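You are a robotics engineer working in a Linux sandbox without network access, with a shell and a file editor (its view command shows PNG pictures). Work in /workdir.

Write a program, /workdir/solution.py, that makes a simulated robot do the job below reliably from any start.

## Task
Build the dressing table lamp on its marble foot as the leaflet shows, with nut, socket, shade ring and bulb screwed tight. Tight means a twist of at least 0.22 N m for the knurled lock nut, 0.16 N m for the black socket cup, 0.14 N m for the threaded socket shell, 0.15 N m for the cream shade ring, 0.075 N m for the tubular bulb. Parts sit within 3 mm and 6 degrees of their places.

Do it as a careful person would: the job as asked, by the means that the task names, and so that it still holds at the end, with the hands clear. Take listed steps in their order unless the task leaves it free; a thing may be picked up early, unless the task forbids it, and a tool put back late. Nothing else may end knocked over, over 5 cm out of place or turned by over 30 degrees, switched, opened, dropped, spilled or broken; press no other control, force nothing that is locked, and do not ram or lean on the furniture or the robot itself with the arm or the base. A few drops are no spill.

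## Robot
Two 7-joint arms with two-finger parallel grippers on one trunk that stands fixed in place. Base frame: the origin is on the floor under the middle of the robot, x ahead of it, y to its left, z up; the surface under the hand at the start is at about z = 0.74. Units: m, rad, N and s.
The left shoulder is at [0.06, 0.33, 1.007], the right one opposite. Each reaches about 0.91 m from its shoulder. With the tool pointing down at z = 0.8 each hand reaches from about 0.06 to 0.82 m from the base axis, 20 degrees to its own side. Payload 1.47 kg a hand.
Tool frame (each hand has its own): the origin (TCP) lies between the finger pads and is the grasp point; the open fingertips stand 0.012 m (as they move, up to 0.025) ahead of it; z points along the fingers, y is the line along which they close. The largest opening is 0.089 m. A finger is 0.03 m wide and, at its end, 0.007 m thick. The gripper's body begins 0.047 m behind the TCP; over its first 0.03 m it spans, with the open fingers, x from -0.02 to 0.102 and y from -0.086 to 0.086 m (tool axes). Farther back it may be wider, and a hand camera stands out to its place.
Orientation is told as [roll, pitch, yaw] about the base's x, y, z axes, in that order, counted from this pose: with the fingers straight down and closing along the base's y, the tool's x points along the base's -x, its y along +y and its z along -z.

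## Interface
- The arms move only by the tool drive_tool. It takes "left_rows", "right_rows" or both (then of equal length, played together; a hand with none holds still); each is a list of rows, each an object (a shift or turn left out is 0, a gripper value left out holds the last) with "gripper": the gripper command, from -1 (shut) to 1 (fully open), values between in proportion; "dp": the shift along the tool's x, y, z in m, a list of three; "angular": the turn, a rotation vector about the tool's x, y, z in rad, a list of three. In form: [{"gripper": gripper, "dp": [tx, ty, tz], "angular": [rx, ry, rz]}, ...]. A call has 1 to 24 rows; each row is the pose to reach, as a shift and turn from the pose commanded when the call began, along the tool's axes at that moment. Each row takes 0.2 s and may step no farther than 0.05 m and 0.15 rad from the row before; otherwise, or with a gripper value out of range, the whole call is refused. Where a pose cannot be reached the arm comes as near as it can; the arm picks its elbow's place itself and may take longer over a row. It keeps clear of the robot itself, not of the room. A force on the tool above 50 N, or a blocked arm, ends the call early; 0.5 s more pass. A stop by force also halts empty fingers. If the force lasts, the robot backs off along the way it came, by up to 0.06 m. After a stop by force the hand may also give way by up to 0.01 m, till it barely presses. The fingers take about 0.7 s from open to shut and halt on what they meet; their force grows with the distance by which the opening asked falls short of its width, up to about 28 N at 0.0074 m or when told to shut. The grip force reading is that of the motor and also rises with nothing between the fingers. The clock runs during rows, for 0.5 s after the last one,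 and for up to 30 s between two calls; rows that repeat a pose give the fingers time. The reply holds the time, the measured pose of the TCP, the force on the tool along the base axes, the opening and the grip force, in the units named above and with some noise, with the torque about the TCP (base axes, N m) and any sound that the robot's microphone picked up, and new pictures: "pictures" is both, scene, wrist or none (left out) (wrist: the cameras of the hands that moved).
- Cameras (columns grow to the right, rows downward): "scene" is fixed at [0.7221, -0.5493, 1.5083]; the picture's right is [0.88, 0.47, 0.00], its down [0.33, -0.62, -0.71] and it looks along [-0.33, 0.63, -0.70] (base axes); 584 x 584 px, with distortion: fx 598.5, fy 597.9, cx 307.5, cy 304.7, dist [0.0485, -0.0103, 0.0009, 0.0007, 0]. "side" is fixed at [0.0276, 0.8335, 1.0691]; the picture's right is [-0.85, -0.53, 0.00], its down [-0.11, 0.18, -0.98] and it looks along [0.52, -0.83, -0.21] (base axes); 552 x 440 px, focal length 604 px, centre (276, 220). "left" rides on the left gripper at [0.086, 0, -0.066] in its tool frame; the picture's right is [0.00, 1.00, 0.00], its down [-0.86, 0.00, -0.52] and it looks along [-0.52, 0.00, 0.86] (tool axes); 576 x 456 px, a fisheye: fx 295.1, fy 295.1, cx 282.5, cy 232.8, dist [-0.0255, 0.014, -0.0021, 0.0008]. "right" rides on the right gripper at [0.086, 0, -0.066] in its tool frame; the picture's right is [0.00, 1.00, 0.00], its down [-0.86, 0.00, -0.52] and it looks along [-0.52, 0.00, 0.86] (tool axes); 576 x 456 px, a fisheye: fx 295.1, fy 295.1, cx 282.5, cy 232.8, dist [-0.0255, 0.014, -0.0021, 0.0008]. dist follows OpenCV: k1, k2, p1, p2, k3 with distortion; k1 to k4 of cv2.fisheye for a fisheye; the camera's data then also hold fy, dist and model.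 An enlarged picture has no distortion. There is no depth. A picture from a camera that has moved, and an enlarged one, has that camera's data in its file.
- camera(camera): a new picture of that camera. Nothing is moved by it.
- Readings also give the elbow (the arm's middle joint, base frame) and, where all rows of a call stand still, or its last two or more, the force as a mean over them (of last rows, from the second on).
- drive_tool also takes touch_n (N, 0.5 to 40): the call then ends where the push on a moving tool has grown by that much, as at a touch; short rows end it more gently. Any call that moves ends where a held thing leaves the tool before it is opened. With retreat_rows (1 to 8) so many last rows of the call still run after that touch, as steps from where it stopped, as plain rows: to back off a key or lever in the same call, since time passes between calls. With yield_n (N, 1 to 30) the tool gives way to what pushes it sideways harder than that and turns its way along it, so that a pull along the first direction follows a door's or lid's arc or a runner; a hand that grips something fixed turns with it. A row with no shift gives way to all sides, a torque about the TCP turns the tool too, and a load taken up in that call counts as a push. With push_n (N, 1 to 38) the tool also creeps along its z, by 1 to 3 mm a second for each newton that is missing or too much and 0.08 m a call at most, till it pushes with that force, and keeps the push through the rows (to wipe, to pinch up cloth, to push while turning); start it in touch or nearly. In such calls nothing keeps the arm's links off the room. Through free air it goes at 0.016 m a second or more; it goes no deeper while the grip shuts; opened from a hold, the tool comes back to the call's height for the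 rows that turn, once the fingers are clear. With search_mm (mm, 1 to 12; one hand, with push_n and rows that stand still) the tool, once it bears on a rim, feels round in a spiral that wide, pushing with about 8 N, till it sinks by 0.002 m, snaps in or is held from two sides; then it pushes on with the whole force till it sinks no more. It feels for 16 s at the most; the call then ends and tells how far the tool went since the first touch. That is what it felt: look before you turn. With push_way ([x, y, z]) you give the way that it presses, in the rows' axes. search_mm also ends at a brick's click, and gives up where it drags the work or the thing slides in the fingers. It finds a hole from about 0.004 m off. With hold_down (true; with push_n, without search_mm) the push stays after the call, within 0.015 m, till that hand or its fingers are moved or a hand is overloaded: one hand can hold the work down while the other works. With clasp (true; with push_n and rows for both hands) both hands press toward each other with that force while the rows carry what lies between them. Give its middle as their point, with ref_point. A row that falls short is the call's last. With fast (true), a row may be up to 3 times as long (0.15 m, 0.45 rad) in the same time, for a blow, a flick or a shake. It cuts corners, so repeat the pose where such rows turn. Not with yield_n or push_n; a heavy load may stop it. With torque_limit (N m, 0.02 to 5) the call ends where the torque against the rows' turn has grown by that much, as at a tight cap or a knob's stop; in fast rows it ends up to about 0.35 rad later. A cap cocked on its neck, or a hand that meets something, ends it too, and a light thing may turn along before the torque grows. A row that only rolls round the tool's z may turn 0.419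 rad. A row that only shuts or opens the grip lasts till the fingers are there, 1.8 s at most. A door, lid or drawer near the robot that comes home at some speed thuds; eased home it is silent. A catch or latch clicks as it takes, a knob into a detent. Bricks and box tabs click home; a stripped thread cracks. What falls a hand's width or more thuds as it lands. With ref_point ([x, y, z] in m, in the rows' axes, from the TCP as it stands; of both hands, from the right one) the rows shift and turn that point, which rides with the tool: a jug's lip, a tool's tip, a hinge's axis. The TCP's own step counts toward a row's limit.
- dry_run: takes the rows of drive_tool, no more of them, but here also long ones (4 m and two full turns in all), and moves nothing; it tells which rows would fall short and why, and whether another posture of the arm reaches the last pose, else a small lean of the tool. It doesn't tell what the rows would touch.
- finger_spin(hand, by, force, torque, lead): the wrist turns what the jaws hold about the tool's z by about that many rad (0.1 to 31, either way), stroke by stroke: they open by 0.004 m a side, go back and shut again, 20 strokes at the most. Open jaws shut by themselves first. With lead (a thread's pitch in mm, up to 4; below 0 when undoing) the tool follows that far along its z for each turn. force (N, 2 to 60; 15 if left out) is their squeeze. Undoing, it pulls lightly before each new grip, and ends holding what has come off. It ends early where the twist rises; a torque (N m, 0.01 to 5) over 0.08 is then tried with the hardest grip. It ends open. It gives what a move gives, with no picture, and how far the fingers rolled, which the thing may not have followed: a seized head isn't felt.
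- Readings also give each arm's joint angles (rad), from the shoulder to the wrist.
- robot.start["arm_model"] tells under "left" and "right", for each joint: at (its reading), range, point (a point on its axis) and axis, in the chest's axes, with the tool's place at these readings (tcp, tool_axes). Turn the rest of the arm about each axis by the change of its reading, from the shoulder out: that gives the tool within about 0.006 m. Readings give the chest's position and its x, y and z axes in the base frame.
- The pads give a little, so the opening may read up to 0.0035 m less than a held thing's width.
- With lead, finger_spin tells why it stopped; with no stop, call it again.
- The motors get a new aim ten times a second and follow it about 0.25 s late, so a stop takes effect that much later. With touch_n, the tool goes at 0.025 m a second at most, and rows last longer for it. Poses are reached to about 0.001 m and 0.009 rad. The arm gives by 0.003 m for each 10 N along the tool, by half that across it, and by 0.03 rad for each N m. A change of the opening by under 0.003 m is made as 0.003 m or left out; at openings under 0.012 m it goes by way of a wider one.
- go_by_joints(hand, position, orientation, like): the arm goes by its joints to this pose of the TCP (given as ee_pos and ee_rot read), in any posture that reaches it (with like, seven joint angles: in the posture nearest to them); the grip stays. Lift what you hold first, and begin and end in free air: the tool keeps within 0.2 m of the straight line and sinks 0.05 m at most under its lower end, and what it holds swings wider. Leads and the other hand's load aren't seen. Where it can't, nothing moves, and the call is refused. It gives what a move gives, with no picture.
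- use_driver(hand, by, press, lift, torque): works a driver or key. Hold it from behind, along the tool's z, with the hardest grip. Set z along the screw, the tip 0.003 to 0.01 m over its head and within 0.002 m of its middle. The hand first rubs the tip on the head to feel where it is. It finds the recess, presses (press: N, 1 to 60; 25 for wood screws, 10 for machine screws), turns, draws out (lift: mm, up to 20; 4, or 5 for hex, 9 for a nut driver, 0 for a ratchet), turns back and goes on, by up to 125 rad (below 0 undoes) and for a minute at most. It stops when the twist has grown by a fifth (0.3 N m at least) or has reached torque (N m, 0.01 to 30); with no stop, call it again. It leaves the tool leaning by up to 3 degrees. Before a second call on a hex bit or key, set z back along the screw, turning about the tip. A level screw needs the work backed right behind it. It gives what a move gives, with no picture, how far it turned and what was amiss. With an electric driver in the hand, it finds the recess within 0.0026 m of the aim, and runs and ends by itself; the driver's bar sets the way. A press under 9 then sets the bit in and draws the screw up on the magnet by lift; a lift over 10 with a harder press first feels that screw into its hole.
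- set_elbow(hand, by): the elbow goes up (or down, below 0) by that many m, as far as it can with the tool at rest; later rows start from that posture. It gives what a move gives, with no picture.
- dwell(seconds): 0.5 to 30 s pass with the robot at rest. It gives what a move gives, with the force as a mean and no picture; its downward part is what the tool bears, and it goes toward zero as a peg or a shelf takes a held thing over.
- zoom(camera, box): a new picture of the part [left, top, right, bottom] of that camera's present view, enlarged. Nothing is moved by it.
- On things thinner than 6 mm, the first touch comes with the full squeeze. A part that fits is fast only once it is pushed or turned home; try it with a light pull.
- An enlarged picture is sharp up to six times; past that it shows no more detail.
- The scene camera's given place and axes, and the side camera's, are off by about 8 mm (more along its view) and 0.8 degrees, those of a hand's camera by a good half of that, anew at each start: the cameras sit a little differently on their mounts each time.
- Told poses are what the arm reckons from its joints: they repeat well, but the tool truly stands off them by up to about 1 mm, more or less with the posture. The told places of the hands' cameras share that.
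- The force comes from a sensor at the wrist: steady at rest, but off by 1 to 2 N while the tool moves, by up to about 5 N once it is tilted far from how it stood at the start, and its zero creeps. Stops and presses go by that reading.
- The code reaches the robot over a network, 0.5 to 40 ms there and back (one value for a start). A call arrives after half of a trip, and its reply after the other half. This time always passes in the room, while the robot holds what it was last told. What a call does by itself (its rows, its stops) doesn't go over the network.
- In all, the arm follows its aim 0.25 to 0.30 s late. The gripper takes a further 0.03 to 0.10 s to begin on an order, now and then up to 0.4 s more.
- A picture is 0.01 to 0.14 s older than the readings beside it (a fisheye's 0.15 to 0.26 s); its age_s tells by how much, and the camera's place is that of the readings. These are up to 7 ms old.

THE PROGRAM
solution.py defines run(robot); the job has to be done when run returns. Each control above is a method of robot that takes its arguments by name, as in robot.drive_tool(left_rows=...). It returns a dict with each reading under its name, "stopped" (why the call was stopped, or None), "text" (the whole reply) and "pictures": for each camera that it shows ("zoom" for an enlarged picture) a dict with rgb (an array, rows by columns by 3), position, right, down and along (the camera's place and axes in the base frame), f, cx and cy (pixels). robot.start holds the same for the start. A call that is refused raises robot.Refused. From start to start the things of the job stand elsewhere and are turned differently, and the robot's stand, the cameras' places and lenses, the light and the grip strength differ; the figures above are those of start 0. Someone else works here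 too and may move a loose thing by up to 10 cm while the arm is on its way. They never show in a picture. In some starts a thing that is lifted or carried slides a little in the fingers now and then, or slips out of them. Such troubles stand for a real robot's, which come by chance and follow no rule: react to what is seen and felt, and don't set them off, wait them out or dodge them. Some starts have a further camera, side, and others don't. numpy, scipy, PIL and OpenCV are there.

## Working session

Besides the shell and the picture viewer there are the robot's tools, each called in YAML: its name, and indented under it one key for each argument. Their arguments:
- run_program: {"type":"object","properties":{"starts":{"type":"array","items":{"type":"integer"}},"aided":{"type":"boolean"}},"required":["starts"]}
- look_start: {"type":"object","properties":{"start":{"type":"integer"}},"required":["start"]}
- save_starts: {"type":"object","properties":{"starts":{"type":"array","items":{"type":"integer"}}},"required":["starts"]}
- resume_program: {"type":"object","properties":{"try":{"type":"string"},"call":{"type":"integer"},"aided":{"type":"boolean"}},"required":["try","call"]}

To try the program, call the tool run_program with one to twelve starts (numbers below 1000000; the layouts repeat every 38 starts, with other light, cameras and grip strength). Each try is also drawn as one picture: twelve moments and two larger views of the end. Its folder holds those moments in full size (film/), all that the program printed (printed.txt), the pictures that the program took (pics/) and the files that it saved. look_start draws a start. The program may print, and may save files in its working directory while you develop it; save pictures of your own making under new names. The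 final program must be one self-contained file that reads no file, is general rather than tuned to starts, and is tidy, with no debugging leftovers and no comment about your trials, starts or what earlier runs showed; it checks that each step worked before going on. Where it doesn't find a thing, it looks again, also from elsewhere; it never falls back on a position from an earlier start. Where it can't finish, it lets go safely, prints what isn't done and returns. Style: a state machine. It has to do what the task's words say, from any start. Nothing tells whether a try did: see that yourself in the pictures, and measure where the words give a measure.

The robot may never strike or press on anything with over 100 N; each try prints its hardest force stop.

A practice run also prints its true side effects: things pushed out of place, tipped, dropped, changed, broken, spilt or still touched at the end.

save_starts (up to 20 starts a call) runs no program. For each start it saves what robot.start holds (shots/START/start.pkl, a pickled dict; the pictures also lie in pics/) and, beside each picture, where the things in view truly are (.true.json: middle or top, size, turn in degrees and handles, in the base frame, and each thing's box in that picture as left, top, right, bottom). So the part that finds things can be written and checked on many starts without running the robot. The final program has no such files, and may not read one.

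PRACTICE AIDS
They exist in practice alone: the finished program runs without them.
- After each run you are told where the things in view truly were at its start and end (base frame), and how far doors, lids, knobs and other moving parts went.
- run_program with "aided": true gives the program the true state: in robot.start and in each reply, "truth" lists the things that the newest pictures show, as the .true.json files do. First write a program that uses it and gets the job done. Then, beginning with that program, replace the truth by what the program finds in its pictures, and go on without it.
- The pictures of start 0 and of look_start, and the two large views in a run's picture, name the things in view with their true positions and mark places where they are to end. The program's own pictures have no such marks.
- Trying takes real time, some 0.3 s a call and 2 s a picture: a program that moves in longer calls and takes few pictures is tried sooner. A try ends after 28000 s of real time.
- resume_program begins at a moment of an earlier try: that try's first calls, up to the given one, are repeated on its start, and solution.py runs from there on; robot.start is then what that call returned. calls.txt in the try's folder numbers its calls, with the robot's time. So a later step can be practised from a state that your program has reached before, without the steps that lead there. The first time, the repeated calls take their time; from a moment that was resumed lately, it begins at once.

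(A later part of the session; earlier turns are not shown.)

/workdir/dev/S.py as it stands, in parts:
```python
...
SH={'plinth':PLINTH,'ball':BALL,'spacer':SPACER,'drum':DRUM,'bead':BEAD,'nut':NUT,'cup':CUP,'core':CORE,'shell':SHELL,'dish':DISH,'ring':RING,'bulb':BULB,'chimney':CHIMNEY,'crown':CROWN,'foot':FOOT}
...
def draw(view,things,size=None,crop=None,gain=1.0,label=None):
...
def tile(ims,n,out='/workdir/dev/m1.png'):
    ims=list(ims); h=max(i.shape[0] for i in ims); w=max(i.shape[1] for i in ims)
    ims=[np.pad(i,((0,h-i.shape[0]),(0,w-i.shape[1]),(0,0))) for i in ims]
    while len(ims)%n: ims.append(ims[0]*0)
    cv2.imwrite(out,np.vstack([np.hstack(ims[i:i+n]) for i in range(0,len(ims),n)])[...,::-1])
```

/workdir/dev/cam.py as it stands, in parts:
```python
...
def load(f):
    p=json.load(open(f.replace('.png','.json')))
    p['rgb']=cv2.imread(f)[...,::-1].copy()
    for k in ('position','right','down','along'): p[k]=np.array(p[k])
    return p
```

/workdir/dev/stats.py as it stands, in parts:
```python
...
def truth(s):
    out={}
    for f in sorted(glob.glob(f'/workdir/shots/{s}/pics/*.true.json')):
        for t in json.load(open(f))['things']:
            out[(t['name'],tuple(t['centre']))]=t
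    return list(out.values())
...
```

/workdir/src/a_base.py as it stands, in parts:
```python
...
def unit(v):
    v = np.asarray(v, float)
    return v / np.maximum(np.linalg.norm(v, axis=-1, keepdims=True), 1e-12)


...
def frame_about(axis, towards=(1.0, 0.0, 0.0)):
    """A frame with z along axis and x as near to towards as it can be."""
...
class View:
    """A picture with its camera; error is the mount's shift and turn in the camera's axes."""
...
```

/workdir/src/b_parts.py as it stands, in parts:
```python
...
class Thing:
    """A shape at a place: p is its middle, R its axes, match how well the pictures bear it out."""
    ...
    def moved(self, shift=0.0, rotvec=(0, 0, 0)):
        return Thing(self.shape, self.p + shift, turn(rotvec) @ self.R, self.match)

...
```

```bash
cd /workdir && cat src/b_parts.py && cat src/d_arm.py
```

```text
# ---------------------------------------------------------------- shapes of the things

class Shape:
    """A turned shape: an outline of (radius, height) in mm, anticlockwise, and maybe a square.

    The square is (half width, low, high) in mm: a peg, or a socket's mouth if low == high.
    The shape's own frame has its origin on the axis at half its height.
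    """

    CELL = 0.0004

    def __init__(self, name, colour, outline, square=None, symmetric=False):
        self.name, self.colour, self.symmetric = name, colour, symmetric
        self.outline = np.array(outline, float) / 1000
        self.radius, self.height = self.outline.max(axis=0)
        self.outline[:, 1] -= self.height / 2
        self.square = square and np.array(square) / 1000 - [0, self.height / 2, self.height / 2]
        self.size = np.hypot(self.radius, self.height / 2)
        run = np.roll(self.outline, -1, axis=0) - self.outline
        self.normals = unit(run[:, ::-1] * [1, -1])
        self.sharp = np.sum(self.normals * np.roll(self.normals, 1, axis=0), axis=1) < 0.82
        self.solid = self._raster()
        around = np.linspace(0, 2 * np.pi, 36, endpoint=False)
        self.rings = [self._at(r, z, around) for r, z in self.outline]
        if self.square is not None:
            half, low, high = self.square
            corners = np.pi / 4 + np.arange(4) * np.pi / 2
            self.corners = [self._at(half * np.sqrt(2), z, corners) for z in (low, high)]
        self.points = np.vstack(self.rings + ([] if self.square is None else self.corners))

    @staticmethod
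    def _at(r, z, angle):
        return np.stack(np.broadcast_arrays(r * np.cos(angle), r * np.sin(angle), z), axis=-1)

    def _raster(self):
        solid = np.zeros((int(self.height / self.CELL) + 5, int(self.radius / self.CELL) + 5),
                         np.uint8)
        cells = (self.outline + [0, self.height / 2]) / self.CELL + [0, 2]
        cv2.fillPoly(solid, [np.round(cells * 8).astype(np.int32)], 1, shift=3)
        return cv2.erode(solid, np.ones((3, 3), np.uint8)) > 0

    def _hidden(self, points, eye):
        steps = np.arange(0.0008, min(2 * self.size, 0.1), 0.0007)[:, None]
        walk = points[:, None] + steps * unit(eye - points)[:, None]
        rows = np.round((walk[..., 2] + self.height / 2) / self.CELL + 2).astype(int)
        columns = np.round(np.hypot(walk[..., 0], walk[..., 1]) / self.CELL).astype(int)
        return self.solid[np.clip(rows, 0, len(self.solid) - 1),
                          np.minimum(columns, self.solid.shape[1] - 1)].any(axis=1)

    def edges(self, eye, spacing):
        """Points on the edges seen from eye: places, directions, and which lie on an outline."""
        places, directions, outer = [], [], []

        def line(a, b, is_outer):
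            n = int(np.linalg.norm(b - a) / spacing + 0.5)
            places.append(a + (np.arange(n)[:, None] + 0.5) / max(n, 1) * (b - a))
            directions.append(np.tile(unit(b - a), (n, 1)))
            outer.append(np.full(n, is_outer))

        far, side = np.hypot(eye[0], eye[1]) + 1e-9, np.arctan2(eye[1], eye[0])
        for i, (r, z) in enumerate(self.outline):
            (nr, nz), end = self.normals[i], self.outline[(i + 1) % len(self.outline)]
            grazing = (nr * r - nz * (eye[2] - z)) / (nr * far) if abs(nr) > 1e-6 else 2.0
            if abs(grazing) < 1 and nr > 0:
                for angle in side + np.arccos(grazing) * np.array([1, -1]):
                    line(self._at(r, z, angle), self._at(*end, angle), True)
            angle = side + np.linspace(0, 2 * np.pi, int(2 * np.pi * r / spacing), endpoint=False)
            facing = [n[0] * (far * np.cos(angle - side) - r) + n[1] * (eye[2] - z) > 0
                      for n in self.normals[[i - 1, i]]]
            rim = facing[0] != facing[1]
            keep = rim | (facing[0] & self.sharp[i])
            places.append(self._at(r, z, angle[keep]))
            directions.append(self._at(1, 0, angle[keep] + np.pi / 2))
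            outer.append(rim[keep])
        if self.square is not None:
            low, high = self.corners
            is_peg = self.square[1] < self.square[2]
            flanks = [(low[i - 1] + low[i])[:2] @ (eye - low[i])[:2] > 0 for i in range(4)]
            end_seen = eye[2] < self.square[1] or not is_peg
            for i in range(4):
                if flanks[i] or end_seen:
                    line(low[i - 1], low[i], flanks[i] != end_seen or not is_peg)
                if flanks[i] or flanks[(i + 1) % 4]:
                    line(low[i], high[i], flanks[i] != flanks[(i + 1) % 4])
        places, directions, outer = map(np.concatenate, (places, directions, outer))
        seen = ~self._hidden(places, eye)
        return places[seen], directions[seen], outer[seen]


def barrel(radius, height, bore):
    """Outline of a ball with flat ends and a countersunk bore."""
    top = np.arcsin(height / 2 / radius)
    arc = [(radius * np.cos(a), height / 2 + radius * np.sin(a)) for a in np.linspace(-top, top, 9)]
    return [(bore + 1, 0), *arc, (bore + 1, height), (bore, height - 1), (bore, 1)]


def washer(radius, height, bore, bevel):
    return [(bore, 0), (radius - bevel, 0), (radius, bevel), (radius, height - bevel),
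            (radius - bevel, height), (bore, height)]


FOOT = Shape("marble foot", "white", [(0, 0), (70, 0), (70, 23), (67, 26), (5, 26), (5, 151.5),
                                      (3.7, 153), (0, 153)])
PLINTH = Shape("brass plinth", "brass", [(6, 0), (21, 0), (21, 8), (12, 12), (6, 12)])
BALL = Shape("teal ball", "teal", barrel(26, 36, 5.8), symmetric=True)
SPACER = Shape("brass spacer", "brass", washer(12.5, 10, 6, 1), symmetric=True)
DRUM = Shape("walnut drum", "walnut", washer(22, 18, 5.8, 2), symmetric=True)
BEAD = Shape("pink bead", "pink", barrel(18, 22, 5.8), symmetric=True)
NUT = Shape("lock nut", "white", washer(13.8, 10, 5.8, 0.6), symmetric=True)
CUP = Shape("socket cup", "black", [(5.8, 0), (12, 0), (12, 8), (16, 8), (16, 18), (12, 18),
                                    (12, 24), (0, 24), (0, 10), (5.8, 10)], square=(6.7, 24, 24))
CORE = Shape("porcelain core", "white", [(0, 12), (10.5, 12), (10.5, 39), (9.5, 40), (6.3, 40),
                                         (6.3, 25), (0, 25)], square=(6, 0, 12))
SHELL = Shape("socket shell", "black", [(12.7, 0), (16, 0), (16, 10), (13.3, 10), (13.3, 35),
                                        (12.5, 36), (8, 36), (8, 33), (11.3, 33), (11.3, 6),
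                                        (12.7, 6)])
DISH = Shape("gallery dish", "brass", [(14.5, 0), (28, 0), (28, 10), (25.5, 10), (25.5, 3),
                                       (14.5, 3)])
RING = Shape("shade ring", "white", washer(19.6, 19, 14.2, 0.6), symmetric=True)
BULB = Shape("bulb", "white", [(0, 0), (4.7, 0), (5.7, 2), (5.7, 21), (11, 30), (11, 58),
                               (10, 62.2), (7.5, 65.5), (4, 67.5), (0, 68)])
CHIMNEY = Shape("glass chimney", "amber", [(22, 0), (24, 0), (24, 85), (22, 85)], symmetric=True)
CROWN = Shape("brass crown", "brass", [(0, 0), (19.5, 0), (21, 1.5), (21, 7), (25, 7), (25, 9.5),
                                       (7, 14), (7, 25), (4, 28), (0, 28)])
WIDE_STAND = Shape("wide stand", "beech", [(9, 0), (15.5, 0), (15.5, 10), (9, 10)], symmetric=True)
SLIM_STAND = Shape("slim stand", "beech", [(6.5, 0), (13, 0), (13, 12), (6.5, 12)], symmetric=True)


@dataclass(eq=False)
class Thing:
    """A shape at a place: p is its middle, R its axes, match how well the pictures bear it out."""
    shape: Shape
    p: np.ndarray
    R: np.ndarray = field(default_factory=lambda: np.eye(3))
    match: float = 0.0

    @property
    def axis(self):
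        """Its upward axis; either end may count as the top of a symmetric thing."""
        return self.R[:, 2] * (-1 if self.shape.symmetric and self.R[2, 2] < 0 else 1)

    @property
    def tilt(self):
        return np.arccos(np.clip(self.axis[2], -1, 1))

    @property
    def points(self):
        return self.p + self.shape.points @ self.R.T

    def moved(self, shift=0.0, rotvec=(0, 0, 0)):
        return Thing(self.shape, self.p + shift, turn(rotvec) @ self.R, self.match)

    def edges(self, view, spacing):
        places, directions, outer = self.shape.edges((view.p - self.p) @ self.R, spacing)
        return self.p + places @ self.R.T, directions @ self.R.T, outer

    def cover(self, view):
        """The pixels that it covers, holes included."""
        mask = np.zeros(view.rgb.shape[:2], np.uint8)
        rings = self.shape.rings
        pieces = [np.vstack(pair) for pair in zip(rings, rings[1:] + rings[:1])]
        if self.shape.square is not None:
            pieces.append(np.vstack(self.shape.corners))
        for piece in pieces:
            pixels = np.clip(view.project(self.p + piece @ self.R.T), -4000, 4000)
            cv2.fillConvexPoly(mask, cv2.convexHull(np.round(pixels).astype(np.int32)), 1)
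        return mask > 0


# ---------------------------------------------------------------- fitting shapes to edges

class EdgeTrace:
    """What a picture shows across each edge of a thing, within reach (m) to either side."""

    def __init__(self, thing, view, reach, wanted=None):
        places, directions, outer = thing.edges(view, max(0.0012, thing.shape.size / 22))
        pixels = view.project(places)
        keep = view.contains(pixels, 3) & (True if wanted is None else wanted(places))
        self.share_seen = keep.mean()
        self.places, pixels = places[keep], pixels[keep]
        along = view.project(self.places + 1e-4 * directions[keep]) - pixels
        self.scale = view.f[0] / np.linalg.norm(thing.p - view.p)
        self.weight = (np.where(outer[keep], 1.0, 0.5)
                       * np.minimum(np.linalg.norm(along, axis=1) / (0.5e-4 * self.scale), 1.0))
        along = unit(along)
        normal = along[:, ::-1] * [1, -1]
        self.slope = np.stack([np.sum((view.project(self.places + 1e-4 * e) - pixels) * normal, 1)
                               for e in np.eye(3)], axis=1) / (1e-4 * self.scale)
        grain = max(0.7, 0.00012 * self.scale)
        steps = grain * np.arange(-int(reach * self.scale / grain) - 3,
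                                  int(reach * self.scale / grain) + 4)
        self.offsets = steps[2:-2] / self.scale
        self.strength = np.zeros((len(pixels), len(self.offsets)))
        self.peaks = np.zeros_like(self.strength) + self.offsets
        if len(pixels):
            self._read(view, pixels[:, None] + steps[:, None] * normal[:, None],
                       2 * grain * along[:, None])

    def _read(self, view, grid, along):
        left, middle, right = (
            cv2.remap(view.tones, (grid + k * along).astype(np.float32), None, cv2.INTER_LINEAR,
                      borderMode=cv2.BORDER_REPLICATE) for k in (-1, 0, 1))
        tones = (left + middle + right) / 3
        step = np.linalg.norm(tones[:, 2:] - tones[:, :-2], axis=2)
        skew = np.linalg.norm(right - left, axis=2)[:, 2:-2] / 2
        before, at, after = step[:, :-2], step[:, 1:-1], step[:, 2:]
        crest = (at >= before) & (at > after)
        self.strength = crest * at ** 2 / (at ** 2 + 0.05 ** 2 + 2 * skew ** 2)
        bend = np.minimum(before - 2 * at + after, -1e-6)
        self.peaks += crest * (before - after) / (2 * bend) * (self.offsets[1] - self.offsets[0])

    def pull(self, moved, width):
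        """For each edge point, where the picture's edge lies, and how much that counts."""
        near = self.strength ** 2 * np.exp(-0.5 * ((self.peaks - moved[:, None]) / width) ** 2)
        total = near.sum(axis=1) + 1e-9
        return (near * self.peaks).sum(axis=1) / total, self.weight * total / (total + 0.3)

    def match(self, width=0.0005):
        if not len(self.weight):
            return 0.0
        near = self.strength * np.exp(-0.5 * (self.peaks / width) ** 2)
        return float(np.average(near.max(axis=1), weights=self.weight + 1e-9))


def fit(thing, views, reach=0.004, slack=(0.02,) * 3 + (0.5,) * 3, axes=np.eye(3), wanted=None,
        mount_error=None):
    """Moves the thing till its edges lie on those in the views.

    slack tells how far it may well shift along and turn about the given axes.
    With mount_error, that array is fitted too, and the views are corrected by it.
    """
    spread = np.r_[slack, [] if mount_error is None else [0.01] * 3 + [0.02] * 3]
    stiffness, gone = (0.0008 / spread) ** 2, np.zeros(len(spread))
    widths = [w for w in (0.004, 0.002, 0.001) if w < reach] + [0.0005, 0.0003]
    for width in widths:
        traces = [EdgeTrace(thing, view, 3 * width, wanted) for view in views]
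        slopes = []
        for trace, view in zip(traces, views):
            columns = [trace.slope @ axes, np.cross(trace.places - thing.p, trace.slope) @ axes]
            if mount_error is not None:
                columns += [-trace.slope @ view.R,
                            -np.cross(trace.places - view.p, trace.slope) @ view.R]
            slopes.append(np.hstack(columns))
        jac, x = np.vstack(slopes), np.zeros(len(spread))
        for _ in range(8):
            pulls = [trace.pull(slope @ x, width) for trace, slope in zip(traces, slopes)]
            goal, weight = (np.concatenate(column) for column in zip(*pulls))
            hold = stiffness * (width / 0.0005)
            x = np.linalg.solve(jac.T @ (weight[:, None] * jac) + np.diag(hold),
                                jac.T @ (weight * goal) - hold * gone)
        gone += x
        thing = thing.moved(axes @ x[:3], axes @ x[3:6])
        if mount_error is not None:
            mount_error += x[6:]
            for view in views:
                view.correct(mount_error)
    thing.match = np.mean([EdgeTrace(thing, view, 0.0015, wanted).match() for view in views])
    return thing


# ---------------------------------------------------------------- the arms

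class Kinematics:
    """An arm's chain, to tell in advance what it reaches in an easy posture."""

    def __init__(self, model, chest):
        self.at = np.array(model["at"])
        self.limits = np.array(model["range"])
        self.points = np.array(model["point"]) + chest
        self.axes = unit(model["axis"])
        self.tcp = np.array(model["tcp"]) + chest
        self.tool = Rotation.from_matrix(np.array(model["tool_axes"]).T).as_matrix()
        self.shoulder = self.points[0]
        self.sense = np.sign(self.axes[0, 2])

    def forward(self, q):
        R, t, points, axes = np.eye(3), np.zeros(3), [], []
        for point, axis, angle in zip(self.points, self.axes, q - self.at):
            points.append(R @ point + t)
            axes.append(R @ axis)
            step = turn(axis * angle)
            t, R = t + R @ (point - step @ point), R @ step
        return R @ self.tcp + t, R @ self.tool, np.array(points), np.array(axes)

    def bearing(self, p):
        return np.arctan2(p[1] - self.shoulder[1], p[0] - self.shoulder[0])

    def wind(self, p, yaw):
        """The yaw, by whole turns, that leaves the wrist nearest to its middle."""
        middle = self.bearing(p) + np.pi
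        return middle + wrap(yaw - middle)

    def solve(self, pose, margin=0.12):
        """Joint angles for the pose with the elbow up, or None if near a limit."""
        R, bearing = pose.R, self.bearing(pose.p)
        q = np.array([self.sense * bearing, 0.3, 0, 1.8, 0, 1.0,
                      self.sense * (bearing + np.pi - pose.yaw)])
        low, high = self.limits[:, 0] + margin, self.limits[:, 1] - margin
        low[3] = 0.62
        for i in range(30):
            q = np.clip(q, low, high)
            p_now, R_now, points, axes = self.forward(q)
            miss = np.r_[pose.p - p_now, 0.3 * cv2.Rodrigues(R @ R_now.T)[0].ravel()]
            if i > 5 and np.linalg.norm(miss) < 5e-4:
                return q
            jac = np.vstack([np.cross(axes, p_now - points).T, 0.3 * axes.T])
            inverse = jac.T @ np.linalg.inv(jac @ jac.T + 1e-4 * np.eye(6))
            step = inverse @ miss
            if i < 20:
                step -= (np.eye(7) - inverse @ jac)[:, 2] * 0.5 * q[2]
            q = q + step * min(1.0, 0.4 / (np.abs(step).max() + 1e-9))
        return None


class Arm:
    """One arm with its gripper and hand camera."""

    def __init__(self, robot, side, readings):
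        self.robot, self.side, self.readings = robot, side, readings
        self.chain = Kinematics(robot.start["arm_model"][side], robot.start["chest position"])
        self.lens = {k: v for k, v in robot.start["pictures"][side].items() if k != "rgb"}
        self.mount_error = np.zeros(6)
        told = View(self.lens, self.mount_error)
        self.mount_p, self.mount_R = self.R.T @ (told.p - self.p), self.R.T @ told.R

    def call(self, control, **arguments):
        reply = getattr(self.robot, control)(**arguments)
        self.readings.update(reply)
        return reply

    def read(self, name):
        return np.array(self.readings[f"{self.side}_{name}"], float)

    @property
    def p(self):
        return self.read("ee_pos")

    @property
    def R(self):
        return Rotation.from_euler("xyz", self.read("ee_rot")).as_matrix() @ TOOL_DOWN

    @property
    def gap(self):
        return float(self.read("finger_gap"))

    @property
    def pose(self):
        R = self.R
        yaw = np.arctan2(-R[0, 1], R[1, 1])
        wound = (self.chain.bearing(self.p) + np.pi
                 - self.chain.sense * self.read("joint angles")[6])
        lean = np.arctan2(R[:, 2] @ heading(yaw), -R[2, 2])
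        return Pose(self.p, wound + wrap(yaw - wound), lean)

    def drive(self, rows, **options):
        return self.call("drive_tool", **{f"{self.side}_rows": rows}, **options)

    def move(self, *goals, step=0.04, gap=None, settle=0, **options):
        """Goes in straight lines through the goals. Returns why it stopped early, or None."""
        path, last = [], self.pose
        for goal in goals:
            angle = np.hypot(goal.yaw - last.yaw, goal.lean - last.lean)
            n = int(max(np.linalg.norm(goal.p - last.p) / step, angle / 0.125)) + 1
            path += [last.towards(goal, (i + 1) / n) for i in range(n)]
            last = goal
        path += [last] * settle
        for first in range(0, len(path), 22):
            p, R = self.p, self.R
            rows = [{"dp": (R.T @ (way.p - p)).tolist(), "angular": turn_between(R, way.R).tolist()}
                    for way in path[first:first + 22]]
            if gap is not None:
                rows[0]["gripper"] = 2 * min(gap / FULL_GAP, 1.0) - 1
            stopped = self.drive(rows, **options)["stopped"]
            if stopped:
                return stopped
        return None

    def set_gap(self, gap):
        self.drive([{"gripper": 2 * min(gap / FULL_GAP, 1.0) - 1}])

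    def take_posture(self, pose):
        """Goes to the pose by the joints, into the easy posture."""
        angles = Rotation.from_matrix(pose.R @ TOOL_DOWN).as_euler("xyz")
        self.call("go_by_joints", hand=self.side, position=pose.p.tolist(),
                  orientation=angles.tolist(), like=self.chain.solve(pose).tolist())

    def camera_at(self, p, R):
        """The hand camera as it stands with the tool at p, R, without a picture."""
        axes = R @ self.mount_R
        lens = dict(self.lens, position=p + R @ self.mount_p,
                    right=axes[:, 0], down=axes[:, 1], along=axes[:, 2])
        return View(lens, self.mount_error)

    def picture(self):
        return View(self.call("camera", camera=self.side)["pictures"][self.side], self.mount_error)

    def zoom(self, centre, radius):
        """An enlarged picture of the ball of that radius about centre."""
        camera = self.camera_at(self.p, self.R)
        across = frame_about(unit(centre - camera.p))
        around = np.linspace(0, 2 * np.pi, 12, endpoint=False)
        rim = centre + radius * np.stack([np.cos(around), np.sin(around)], 1) @ across[:, :2].T
        pixels = camera.project(rim)
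        size = np.array(self.robot.start["pictures"][self.side]["rgb"].shape[1::-1])
        low = np.clip(pixels.min(0), 0, size - 24).astype(int)
        high = np.clip(pixels.max(0), low + 24, size).astype(int)
        reply = self.call("zoom", camera=self.side, box=[*low.tolist(), *high.tolist()])
        return View(reply["pictures"]["zoom"], self.mount_error)
```

```bash
cd /workdir && cat dev/S.py dev/devlog.py dev/collect1.py dev/stats.py dev/t3.py dev/cam.py
```

```text
"""loads src pieces into one namespace for offline tests"""
import glob,pickle,time,sys
for _f in sorted(glob.glob('/workdir/src/*.py')): exec(compile(open(_f).read(),_f,'exec'))
np.set_printoptions(precision=4,suppress=True,linewidth=160)
from cam import load
from stats import truth
SH={'plinth':PLINTH,'ball':BALL,'spacer':SPACER,'drum':DRUM,'bead':BEAD,'nut':NUT,'cup':CUP,'core':CORE,'shell':SHELL,'dish':DISH,'ring':RING,'bulb':BULB,'chimney':CHIMNEY,'crown':CROWN,'foot':FOOT}
def from_truth(t,az=0):
    R=turn(UP*np.radians(t['yaw']))
    if t['tilt']: R=turn(heading(az)*np.radians(t['tilt']))@R
    return Thing(SH[t['name'].split()[-1]],np.array(t['centre'],float),R)
def draw(view,things,size=None,crop=None,gain=1.0,label=None):
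    im=np.clip(255*(view.rgb/255.)**(1/gain),0,255).astype(np.uint8); o=np.zeros(2); k=1.0
    if crop is not None:
        c=view.project(things[0].p if not isinstance(crop,tuple) else crop[0]); r=crop if not isinstance(crop,tuple) else crop[1]
        h=r*view.f[0]/np.linalg.norm((things[0].p if not isinstance(crop,tuple) else crop[0])-view.p)*1.1; k=size/(2*h); o=c-h
        im=cv2.warpAffine(im,np.array([[k,0,-o[0]*k],[0,k,-o[1]*k]]),(size,size))
    elif size: k=size/im.shape[1]; im=cv2.resize(im,None,fx=k,fy=k,interpolation=cv2.INTER_AREA)
    for t in things:
        X,_,out=t.edges(view,0.002)
        for u,b in zip((view.project(X)-o)*k,out):
            if np.abs(u).max()<5000: cv2.circle(im,tuple(np.round(u*16).astype(int).tolist()),12,(255,0,0) if b else (0,255,0),-1,cv2.LINE_AA,4)
    if label: cv2.putText(im,label,(2,13),cv2.FONT_HERSHEY_SIMPLEX,0.45,(255,0,255),1,cv2.LINE_AA)
    return im
def tile(ims,n,out='/workdir/dev/m1.png'):
    ims=list(ims); h=max(i.shape[0] for i in ims); w=max(i.shape[1] for i in ims)
    ims=[np.pad(i,((0,h-i.shape[0]),(0,w-i.shape[1]),(0,0))) for i in ims]
    while len(ims)%n: ims.append(ims[0]*0)
    cv2.imwrite(out,np.vstack([np.hstack(ims[i:i+n]) for i in range(0,len(ims),n)])[...,::-1])
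"""Dev-only wrapper: logs every call to log.txt."""
import time, numpy as np
class Logged:
    def __init__(s,robot): s._r=robot; s.start=robot.start; s.Refused=robot.Refused; s.n=0; s.t=time.time(); s.truth=robot.start.get('truth')
    def __getattr__(s,name):
        def f(**kw):
            t=time.time(); cpu=t-s.t; s.n+=1
            try: r=getattr(s._r,name)(**kw)
            except s.Refused as e:
                log(s.n,name,'REFUSED',e); s.n-=1; raise
            s.t=time.time()
            if r.get('truth'): s.truth=r['truth']
            h=kw.get('hand') or kw.get('camera') or ('left' if 'left_rows' in kw else 'right')
            ex=[l for l in r['text'].split('\n') if not l.startswith(('left_','right_','chest','time_s','stopped','stops so','left joints','right joints','taken')) and 'times; it' not in l]
            k={a:b for a,b in kw.items() if not a.endswith('rows') and a not in('hand','position','orientation','like','camera','box')}
            st=(r['stopped'] or '').replace('the force on the tool changed by as much as was asked','TOUCH').split('; the commanded')[0]
            with open('log.txt','a') as f:
                print(s.n,'t%s'%r.get('time_s',''),'%.1f+%.1f'%(cpu,s.t-t),name,h[0],k or '',*([str(r.get(h+'_'+q)).replace(' ','') for q in('ee_pos','ee_rot','contact_force','finger_gap','joint angles')] if name not in('zoom','camera') else []),st,ex or '',file=f)
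            return r
        return f
def log(*a):
    with open('log.txt','a') as f: print('#',*[np.round(x,4) if isinstance(x,(np.ndarray,float)) else x for x in a],file=f)

import sys,pickle
sys.path.insert(0,'/workdir/dev')
from devlog import *
from stats import truth as _truth
import os
def run(robot):
    s=int(os.getcwd().split('start')[-1]); T=_truth(s%38)
    robot=Logged(robot); rd=dict(robot.start)
    L,R=Arm(robot,'left',rd),Arm(robot,'right',rd)
    def P(A,p,yaw,lean=0):
        p=np.array(p,float); return Pose(p,A.chain.wind(p,yaw),lean)
    home={L:P(L,[0.36,0.42,1.08],0.9),R:P(R,[0.36,-0.42,1.08],-0.9)}
    for A in (L,R):
        A.move(A.pose.at_height(1.1),gap=0.089); A.take_posture(home[A])
    D={'start':s}
    R.move(P(R,[0.36,-0.04,1.12],0),settle=2); D['first']=R.picture()
    ft=[t for t in T+robot.truth if 'marble' in t['name']]
    F=np.array(ft[0]['centre']); F[2]=0.749; D['foot']=F
    for A,sg in((R,-1),(L,1)):
        cal=[]
        for k in range(4):
            p=F+[0,0,0.21]; yaw=A.chain.bearing(p)+np.pi+sg*(k-1.5)*-1.5
            A.move(*([Pose(p,yaw).at_height(1.08)] if k==0 else []),Pose(p,yaw),settle=2)
            cal.append(A.zoom(F+[0,0,0.075],0.085))
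        for yaw,lean,p in((yaw,0.5,F+[0,0,0.2]),(yaw,-0.45,F+[0,0,0.22])):
            p=p-heading(yaw)*(0.07 if lean>0 else -0.07)
            A.move(Pose(p,yaw,lean),settle=2); cal.append(A.zoom(F+[0,0,0.075],0.1))
        D['cal_'+A.side]=cal
        sv=P(A,F+[-0.10,0.17*sg,0.33],0.2*sg)
        log('solve',A.chain.solve(sv))
        A.move(A.pose.at_height(1.08),sv,settle=2)
        D['wide_'+A.side]=A.picture(); D['zooms_'+A.side]=zs=[]
        rng=np.random.default_rng(s)
        for t in T:
            c=np.array(t['centre'])
            if 'lamp' in t['name'] or (c[1]-F[1])*sg<-0.02: continue
            zs.append((t,A.zoom(c+rng.normal(0,0.003,3),0.065)))
        A.move(home[A])
    def conv(x):
        if isinstance(x,View): return dict(rgb=x.rgb,position=x.told_p,right=x.told_R[:,0],down=x.told_R[:,1],along=x.told_R[:,2],f=x.f[0],fy=x.f[1],cx=x.c[0],cy=x.c[1],**({'model':'fisheye','dist':x.fisheye} if x.fisheye is not None else {}))
        if isinstance(x,(list,tuple)): return [conv(y) for y in x]
        return x
    os.makedirs('/workdir/data',exist_ok=True)
    pickle.dump({k:conv(v) for k,v in D.items()},open(f'data.pkl','wb'))
import json,glob,pickle,collections
import numpy as np
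def truth(s):
    out={}
    for f in sorted(glob.glob(f'/workdir/shots/{s}/pics/*.true.json')):
        for t in json.load(open(f))['things']:
            out[(t['name'],tuple(t['centre']))]=t
    return list(out.values())
if __name__=='__main__':
    by=collections.defaultdict(list)
    for s in range(40):
        T=truth(s)
        d=pickle.load(open(f'/workdir/shots/{s}/start.pkl','rb'))
        print(s,len(T),list(d['pictures']),d['left_ee_pos'],d['right_ee_pos'],d['chest position'], [ (t['name'].split()[-1],t['tilt']) for t in T if t['tilt']>2])
        for t in T: by[t['name']].append(t)
    for n,L in by.items():
        c=np.array([t['centre'] for t in L])
        print(n,len(L),c.min(0),c.max(0),set(tuple(t['size']) for t in L))
from S import *
for s in (0,1,2,5):
    D=pickle.load(open(f'/workdir/runs/012_start{s}/data.pkl','rb'))
    for side in('left','right'):
        e=np.zeros(6); V=[View(p,e) for p in D['cal_'+side]]
        F=Thing(FOOT,D['foot']+[0.003,0.002,0.0765]); t=time.time()
        for k in range(2): F=fit(F,V,0.008 if k==0 else 0.002,slack=(0.02,)*3+(1e-5,)*3,mount_error=e)
        each=[fit(F,[v],0.002,slack=(0.02,0.02,1e-5)+(1e-5,)*3).p[:2]-F.p[:2] for v in V]
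        print(s,side,(F.p-D['foot']-[0,0,0.0765])*1000,e[:3]*1000,np.degrees(e[3:]),round(F.match,2),np.abs(each).max().round(5),round(time.time()-t,1))
tile([draw(v,[F]) for v in V[1:]][::2],3)
import numpy as np, cv2, json
def project(p, X):
    X=np.asarray(X,float); d=X-np.asarray(p['position'])
    x,y,z=d@np.asarray(p['right']),d@np.asarray(p['down']),d@np.asarray(p['along'])
    fy=p.get('fy',p['f'])
    if p.get('model')=='fisheye':
        r=np.hypot(x,y)+1e-12; th=np.arctan2(r,z); k=p['dist']
        td=th*(1+k[0]*th**2+k[1]*th**4+k[2]*th**6+k[3]*th**8)
        a,b=x/r*td,y/r*td
    else:
        a,b=x/z,y/z
        if 'dist' in p:
            k=p['dist']; r2=a*a+b*b; s=1+k[0]*r2+k[1]*r2**2+k[4]*r2**3
            a,b=a*s+2*k[2]*a*b+k[3]*(r2+2*a*a), b*s+k[2]*(r2+2*b*b)+2*k[3]*a*b
    return np.stack([p['f']*a+p['cx'],fy*b+p['cy']],-1)
def load(f):
    p=json.load(open(f.replace('.png','.json')))
    p['rgb']=cv2.imread(f)[...,::-1].copy()
    for k in ('position','right','down','along'): p[k]=np.array(p[k])
    return p
```

View /workdir/start0/pics/000_scene.png

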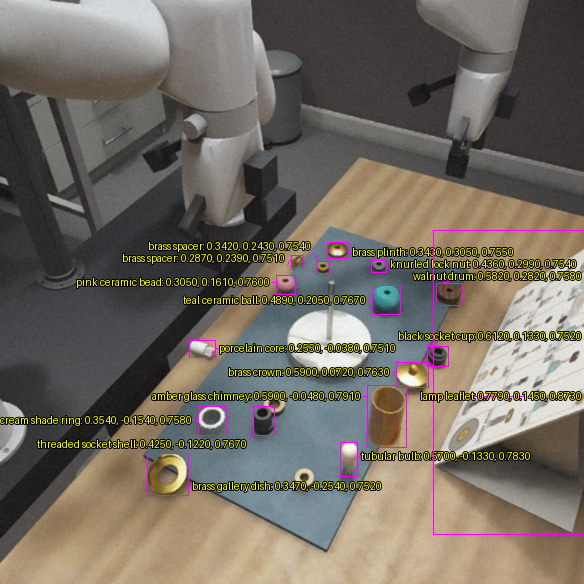

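```bash
cd /workdir && cat dev/mont.py; cat shots/0/pics/000_scene.true.json | head -c 2500; echo; ls shots/0/pics runs/012_start0 runs/005_start9/pics | head -80; nproc; free -m
```

```text
import sys, cv2, numpy as np
def mont(files, cols, out, scale=1.0):
    ims=[cv2.imread(f) for f in files]
    h=max(i.shape[0] for i in ims); w=max(i.shape[1] for i in ims)
    rows=(len(ims)+cols-1)//cols
    M=np.zeros((rows*h,cols*w,3),np.uint8)
    for k,i in enumerate(ims):
        M[k//cols*h:k//cols*h+i.shape[0],k%cols*w:k%cols*w+i.shape[1]]=i
        cv2.putText(M,files[k][-34:],(k%cols*w+3,k//cols*h+14),cv2.FONT_HERSHEY_SIMPLEX,0.45,(0,255,0),1)
    if scale!=1: M=cv2.resize(M,None,fx=scale,fy=scale,interpolation=cv2.INTER_AREA)
    cv2.imwrite(out,M)
if __name__=='__main__':
    mont(sys.argv[4:],int(sys.argv[1]),sys.argv[3],float(sys.argv[2]))
{"time_s": 0.0, "things": [{"name": "brass plinth", "centre": [0.343, 0.305, 0.755], "size": [0.042, 0.042, 0.012], "yaw": -90.0, "tilt": 0, "foot_top_z": [0.749, 0.761], "box": [327, 242, 348, 258]}, {"name": "teal ceramic ball", "centre": [0.489, 0.205, 0.767], "size": [0.052, 0.052, 0.036], "yaw": 116.0, "tilt": 0, "foot_top_z": [0.749, 0.785], "box": [372, 285, 400, 314]}, {"name": "brass spacer", "centre": [0.342, 0.243, 0.754], "size": [0.025, 0.025, 0.01], "yaw": 88.0, "tilt": 0, "foot_top_z": [0.749, 0.759], "box": [317, 261, 329, 273]}, {"name": "walnut drum", "centre": [0.582, 0.282, 0.758], "size": [0.044, 0.044, 0.018], "yaw": 157.0, "tilt": 0, "foot_top_z": [0.749, 0.767], "box": [436, 283, 462, 305]}, {"name": "brass spacer", "centre": [0.287, 0.239, 0.751], "size": [0.025, 0.025, 0.01], "yaw": -28.0, "tilt": 36, "foot_top_z": [0.737, 0.764], "box": [291, 255, 303, 267]}, {"name": "pink ceramic bead", "centre": [0.305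, 0.161, 0.76], "size": [0.036, 0.036, 0.022], "yaw": 177.0, "tilt": 0, "foot_top_z": [0.749, 0.771], "box": [276, 275, 295, 294]}, {"name": "porcelain core", "centre": [0.255, -0.038, 0.751], "size": [0.021, 0.021, 0.04], "yaw": -87.0, "tilt": 90, "foot_top_z": [0.736, 0.765], "box": [189, 340, 215, 357]}, {"name": "brass gallery dish", "centre": [0.347, -0.254, 0.752], "size": [0.056, 0.056, 0.01], "yaw": -149.0, "tilt": 14, "foot_top_z": [0.737, 0.766], "box": [147, 453, 188, 495]}, {"name": "amber glass chimney", "centre": [0.59, -0.048, 0.791], "size": [0.048, 0.048, 0.085], "yaw": -172.0, "tilt": 0, "foot_top_z": [0.749, 0.834], "box": [367, 385, 406, 447]}, {"name": "brass crown", "centre": [0.59, 0.072, 0.763], "size": [0.05, 0.05, 0.028], "yaw": 180.0, "tilt": 0, "foot_top_z": [0.749, 0.777], "box": [396, 362, 428, 387]}, {"name": "knurled lock nut", "centre": [0.436, 0.299, 0.754], "size": [0.028, 0.028, 0.01], "yaw": -92.0, "tilt": 0, "foot_top_z": [0.749, 0.759], "box": [371, 260, 386, 272]}, {"name": "black socket cup", "centre": [0.612, 0.133, 0.752], "size": [0.032, 0.032, 0.024], "yaw": -84.0, "tilt": 0, "foot_top_z": [0.74, 0.764], "box": [427, 346, 448, 366]}, {"name": "threaded socket shell", "centre": [0.425, -0.122, 0.767], "size": [0.032, 0.032, 0.036], "yaw": -90.0, "tilt": 0, "foot_top_z": [0.749, 0.785], "box": [253, 406, 274, 435]}, {"name": "cream shade ring", "centre": [0.354, -0.154, 0.758], "size": [0.04, 0.04, 0.019], "yaw": 175.0, "tilt": 0, "foot_top_z": [0.749, 0.768], "box": [198, 406, 226, 435]
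runs/005_start9/pics:
000_left.json
000_left.png
000_right.json
000_right.png
000_scene.json
000_scene.png
000_side.json
000_side.png
004_left.json
004_left.png
005_zoom.json
005_zoom.png
009_left.json
009_left.png
010_zoom.json
010_zoom.png
014_left.json
014_left.png
015_zoom.json
015_zoom.png
019_left.json
019_left.png
020_zoom.json
020_zoom.png
023_left.json
023_left.png
024_zoom.json
024_zoom.png
028_left.json
028_left.png
029_zoom.json
029_zoom.png
032_right.json
032_right.png
033_zoom.json
033_zoom.png
037_right.json
037_right.png
038_zoom.json
038_zoom.png
042_right.json
042_right.png
043_zoom.json
043_zoom.png
046_left.json
046_left.png
047_zoom.json
047_zoom.png
051_left.json
051_left.png
052_zoom.json
052_zoom.png
055_left.json
055_left.png
056_zoom.json
056_zoom.png
060_right.json
060_right.png
061_zoom.json
061_zoom.png
065_right.json
065_right.png
066_zoom.json
066_zoom.png
070_right.json
070_right.png
071_zoom.json
071_zoom.png
075_left.json
075_left.png
076_zoom.json
076_zoom.png

runs/012_start0:
calls.txt
data.pkl
film
film.png
log.txt
2
               total        used        free      shared  buff/cache   available
Mem:            3984         281        3586          13         335        3703
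Swap:              0           0           0
```

```bash
cd /workdir && cat > dev/t4.py <<'EOF'
from S import *
P=pickle.load(open('/workdir/runs/006_start9/prof.pkl','rb'))
print(len(P),[p[0] for p in P])
print({k:(v.shape if k=='rgb' else v) for k,v in P[0][5].items()})
print({k:(v.shape if k=='rgb' else v) for k,v in P[0][6].items()})
for p in P: print(p[0],p[1],p[3],p[4])
T=truth(9)
for t in T: print(t['name'],t['centre'],t['size'],t['yaw'],t['tilt'])
EOF
cd dev && python3 t4.py
```

```text
15 ['brass plinth', 'teal ceramic ball', 'brass spacer', 'walnut drum', 'brass spacer', 'pink ceramic bead', 'porcelain core', 'brass gallery dish', 'amber glass chimney', 'brass crown', 'knurled lock nut', 'black socket cup', 'threaded socket shell', 'cream shade ring', 'tubular bulb']
{'position': array([0.335 , 0.0598, 1.0965]), 'right': array([ 0.0011,  1.    , -0.001 ]), 'down': array([ 0.8543, -0.0005,  0.5197]), 'along': array([ 0.5197, -0.0014, -0.8543]), 'f': 585.2, 'cx': 281.8, 'cy': 3.5, 'age_s': 0.207, 'rgb': (576, 576, 3)}
{'position': array([ 0.2874, -0.1162,  1.0126]), 'right': array([-0.0009,  0.0029,  1.    ]), 'down': array([ 0.8006, -0.5991,  0.0025]), 'along': array([ 0.5991,  0.8006, -0.0019]), 'f': 1735.2, 'cx': 290.9, 'cy': 286.7, 'age_s': 0.19, 'rgb': (576, 576, 3)}
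brass plinth [0.4209 0.0603 1.03  ] 0.042 0.02400000000000002
teal ceramic ball [0.4203 0.0587 1.0306] 0.0504 0.03400000000000003
brass spacer [0.4213 0.0604 1.03  ] 0.0244 0.02400000000000002
walnut drum [0.4201 0.0605 1.0295] 0.0439 0.02400000000000002
brass spacer [0.4192 0.059  1.0307] 0.0248 0.02400000000000002
pink ceramic bead [0.4211 0.0596 1.0313] 0.0348 0.02400000000000002
porcelain core [ 0.4204 -0.0602  1.0293] 0.0208 0.038000000000000034
brass gallery dish [ 0.4194 -0.0608  1.0296] 0.0556 0.02400000000000002
amber glass chimney [ 0.4199 -0.0597  1.03  ] 0.0473 0.08299999999999996
brass crown [0.42   0.0598 1.0303] 0.0139 0.03200000000000003
knurled lock nut [0.4198 0.06   1.0303] 0.0281 0.02400000000000002
black socket cup [0.4199 0.0612 1.0297] 0.0316 0.02400000000000002
threaded socket shell [ 0.4188 -0.0609  1.0292] 0.0264 0.03400000000000003
cream shade ring [ 0.4201 -0.0595  1.0299] 0.0396 0.02400000000000002
tubular bulb [ 0.42   -0.0605  1.0312] 0.0216 0.06599999999999995
brass plinth [0.393, 0.255, 0.755] [0.042, 0.042, 0.012] -90.0 0
teal ceramic ball [0.608, 0.138, 0.767] [0.052, 0.052, 0.036] -13.0 0
brass spacer [0.361, 0.167, 0.754] [0.025, 0.025, 0.01] -169.0 0
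walnut drum [0.584, 0.236, 0.758] [0.044, 0.044, 0.018] -60.0 0
brass spacer [0.358, 0.113, 0.754] [0.025, 0.025, 0.01] 22.0 0
pink ceramic bead [0.455, 0.205, 0.76] [0.036, 0.036, 0.022] 12.0 0
porcelain core [0.419, -0.114, 0.769] [0.021, 0.021, 0.04] -81.0 0
brass gallery dish [0.397, -0.196, 0.754] [0.056, 0.056, 0.01] 83.0 0
amber glass chimney [0.354, -0.055, 0.791] [0.048, 0.048, 0.085] 159.0 0
brass crown [0.63, 0.034, 0.763] [0.05, 0.05, 0.028] -157.0 0
knurled lock nut [0.518, 0.125, 0.754] [0.028, 0.028, 0.01] -119.0 0
black socket cup [0.327, 0.304, 0.752] [0.032, 0.032, 0.024] 27.0 0
threaded socket shell [0.612, -0.264, 0.767] [0.032, 0.032, 0.036] 55.0 0
cream shade ring [0.673, -0.146, 0.749] [0.04, 0.04, 0.019] 175.0 0
tubular bulb [0.555, -0.259, 0.783] [0.022, 0.022, 0.068] -80.0 0
marble lamp foot [0.493, 0.015, 0.825] [0.14, 0.14, 0.153] -90.0 0
```

View /workdir/runs/005_start9/parts.png

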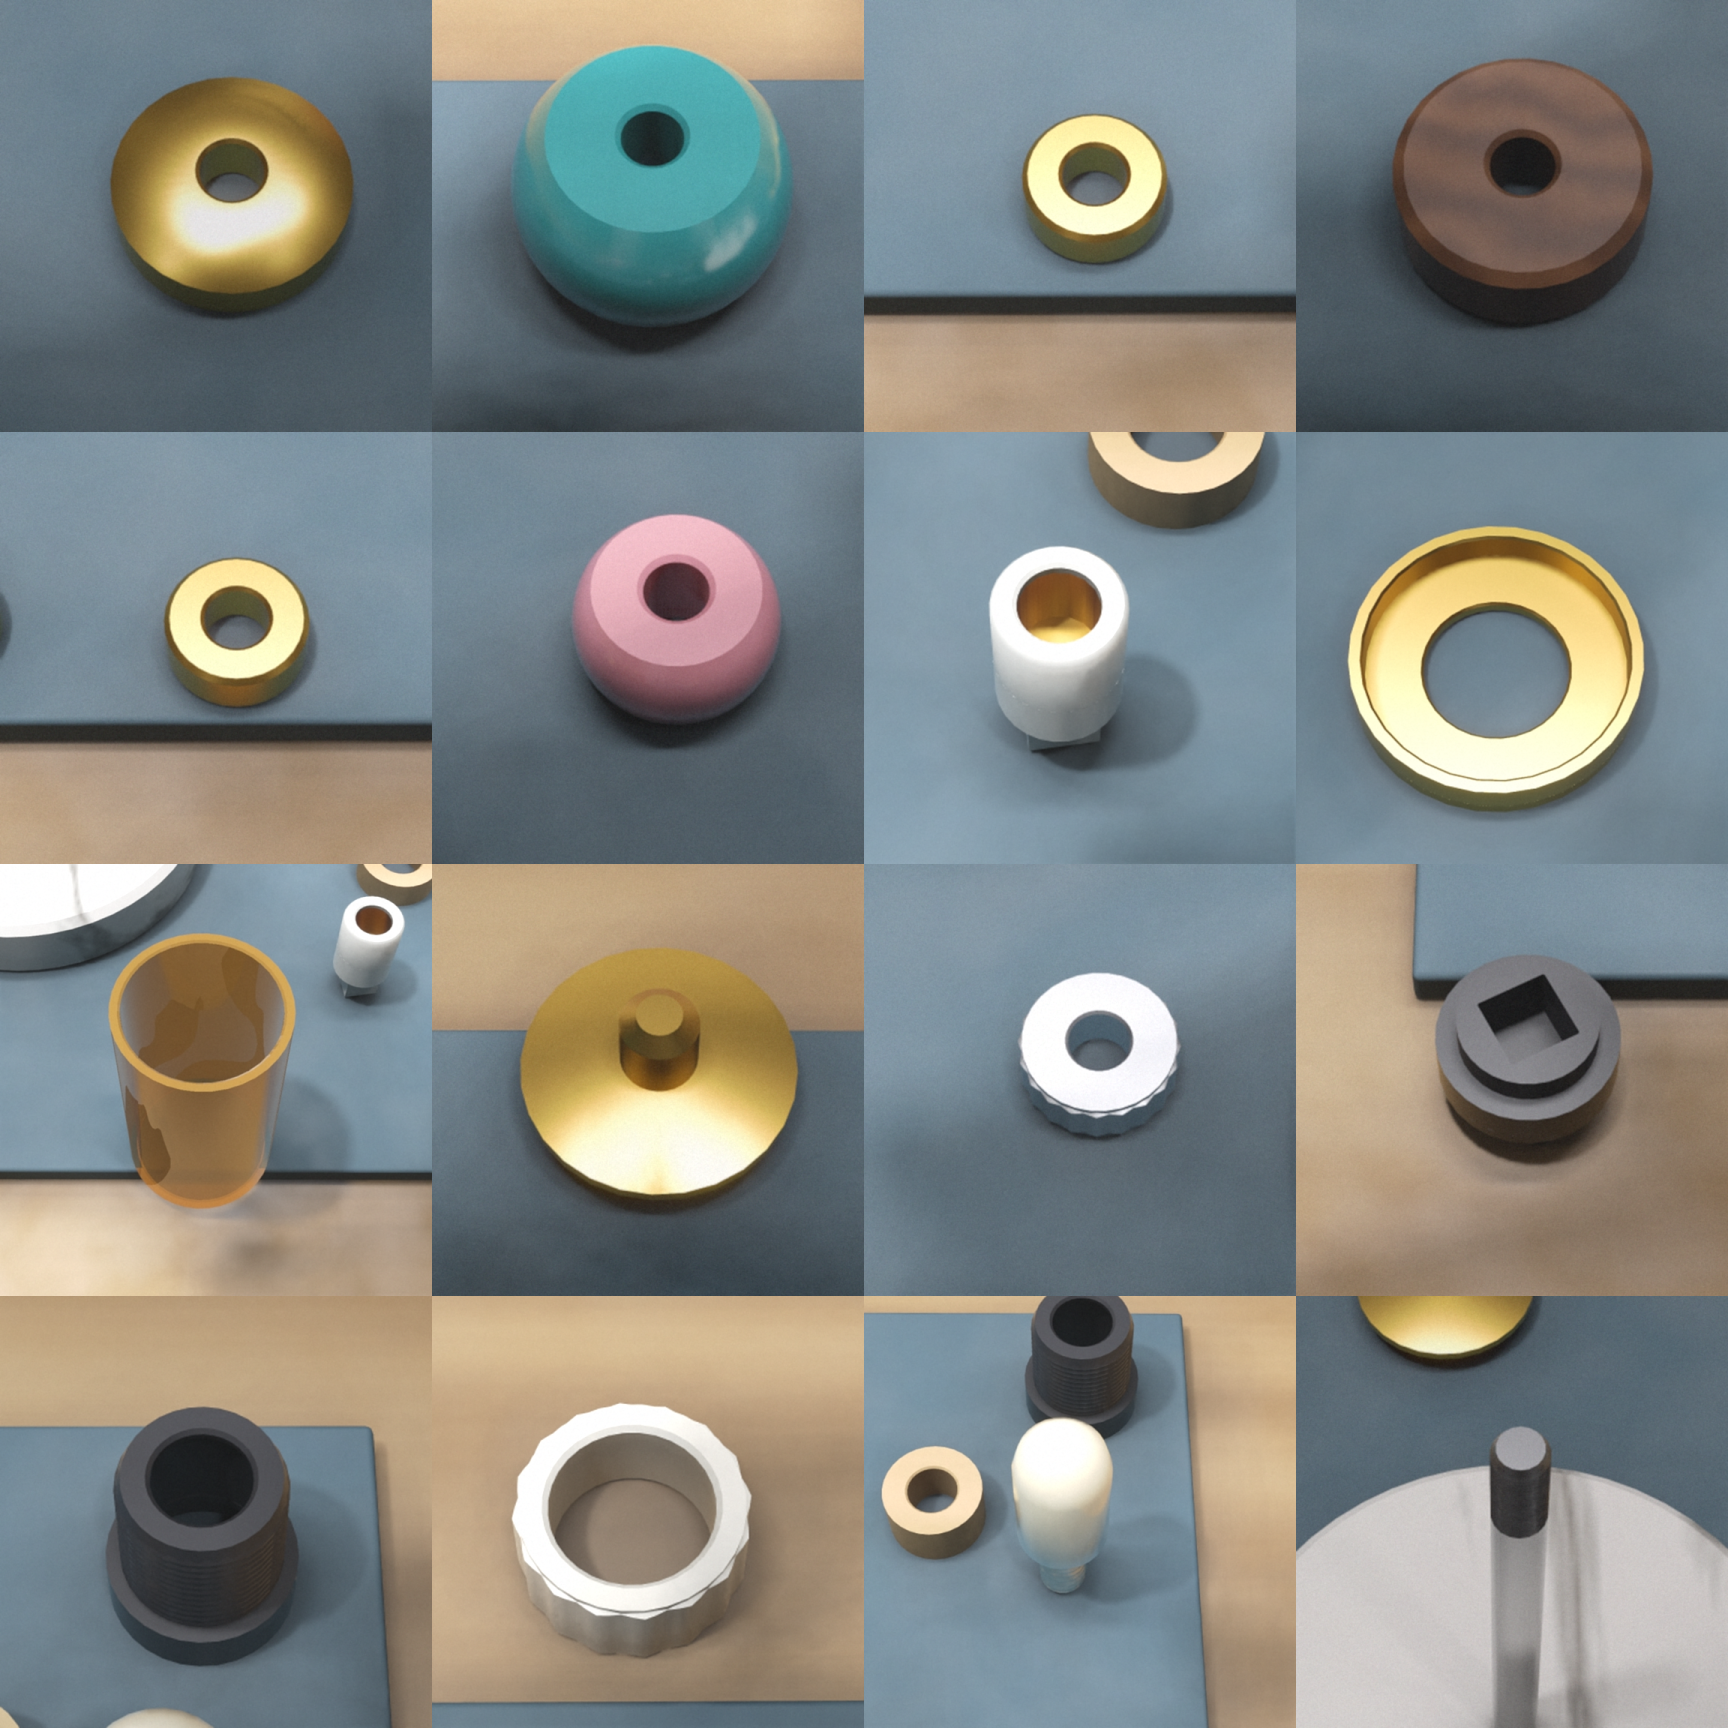

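```bash
cd /workdir && cat > dev/t4.py <<'EOF'
from S import *
P=pickle.load(open('/workdir/runs/006_start9/prof.pkl','rb'))
ims=[]
for name,p,R,gap,h,zh,zs in P:
    sh=SH[name.split()[-1]]
    if name=='brass spacer' and any(l=='s' for l in globals().get('seen',[])): continue
    if name=='brass spacer': seen=['s']
    v=View(zs,np.zeros(6))
    th=Thing(sh,p+[0,0,-h+sh.height/2])
    best=max((fit(th.moved([dx,0,dz]),[v],0.004,slack=(0.01,)*3+(0.03,)*3,axes=frame_about(unit(th.p-v.p)),) for dx in(-.004,0,.004) for dz in(-.004,0,.004)),key=lambda t:t.match)
    print(name,(best.p-th.p)*1000,round(best.match,2),np.degrees(best.tilt))
    ims.append(draw(v,[best],size=400,crop=sh.size*1.05,gain=1.6,label=name))
tile(ims,5)
EOF
cd dev && python3 t4.py
```

```text
brass plinth [-6.8002 -7.4682  0.1316] 0.71 1.8833275821359865
teal ceramic ball [-8.5443 -5.4129  1.5211] 0.71 0.10357031161892385
brass spacer [-6.7603 -3.0042 -0.6896] 0.57 1.8673505724396995
walnut drum [-8.3028 -7.3636  0.6727] 0.61 1.8207665240276258
pink ceramic bead [-8.8668 -6.3327  0.468 ] 0.65 1.648360969506173
porcelain core [ 6.715  -6.1967  2.3545] 0.64 0.9205655963701156
brass gallery dish [1.6559 1.0718 1.9103] 0.81 1.0244091008019083
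amber glass chimney [1.2586 0.2444 1.7953] 0.73 0.33924999126153405
brass crown [-7.5716 -2.3161 -4.7266] 0.64 0.42323381195801796
knurled lock nut [ 9.7091 10.5198  0.025 ] 0.59 0.7382603162553367
black socket cup [-8.1067 -6.5723  1.0507] 0.42 0.651417709982166
threaded socket shell [ 3.2613 -1.3558  0.044 ] 0.62 0.46442555282799175
cream shade ring [0.7121 0.411  1.9128] 0.59 1.4460699208311547
tubular bulb [1.0822 0.6163 1.8798] 0.62 0.3202475068772308
```

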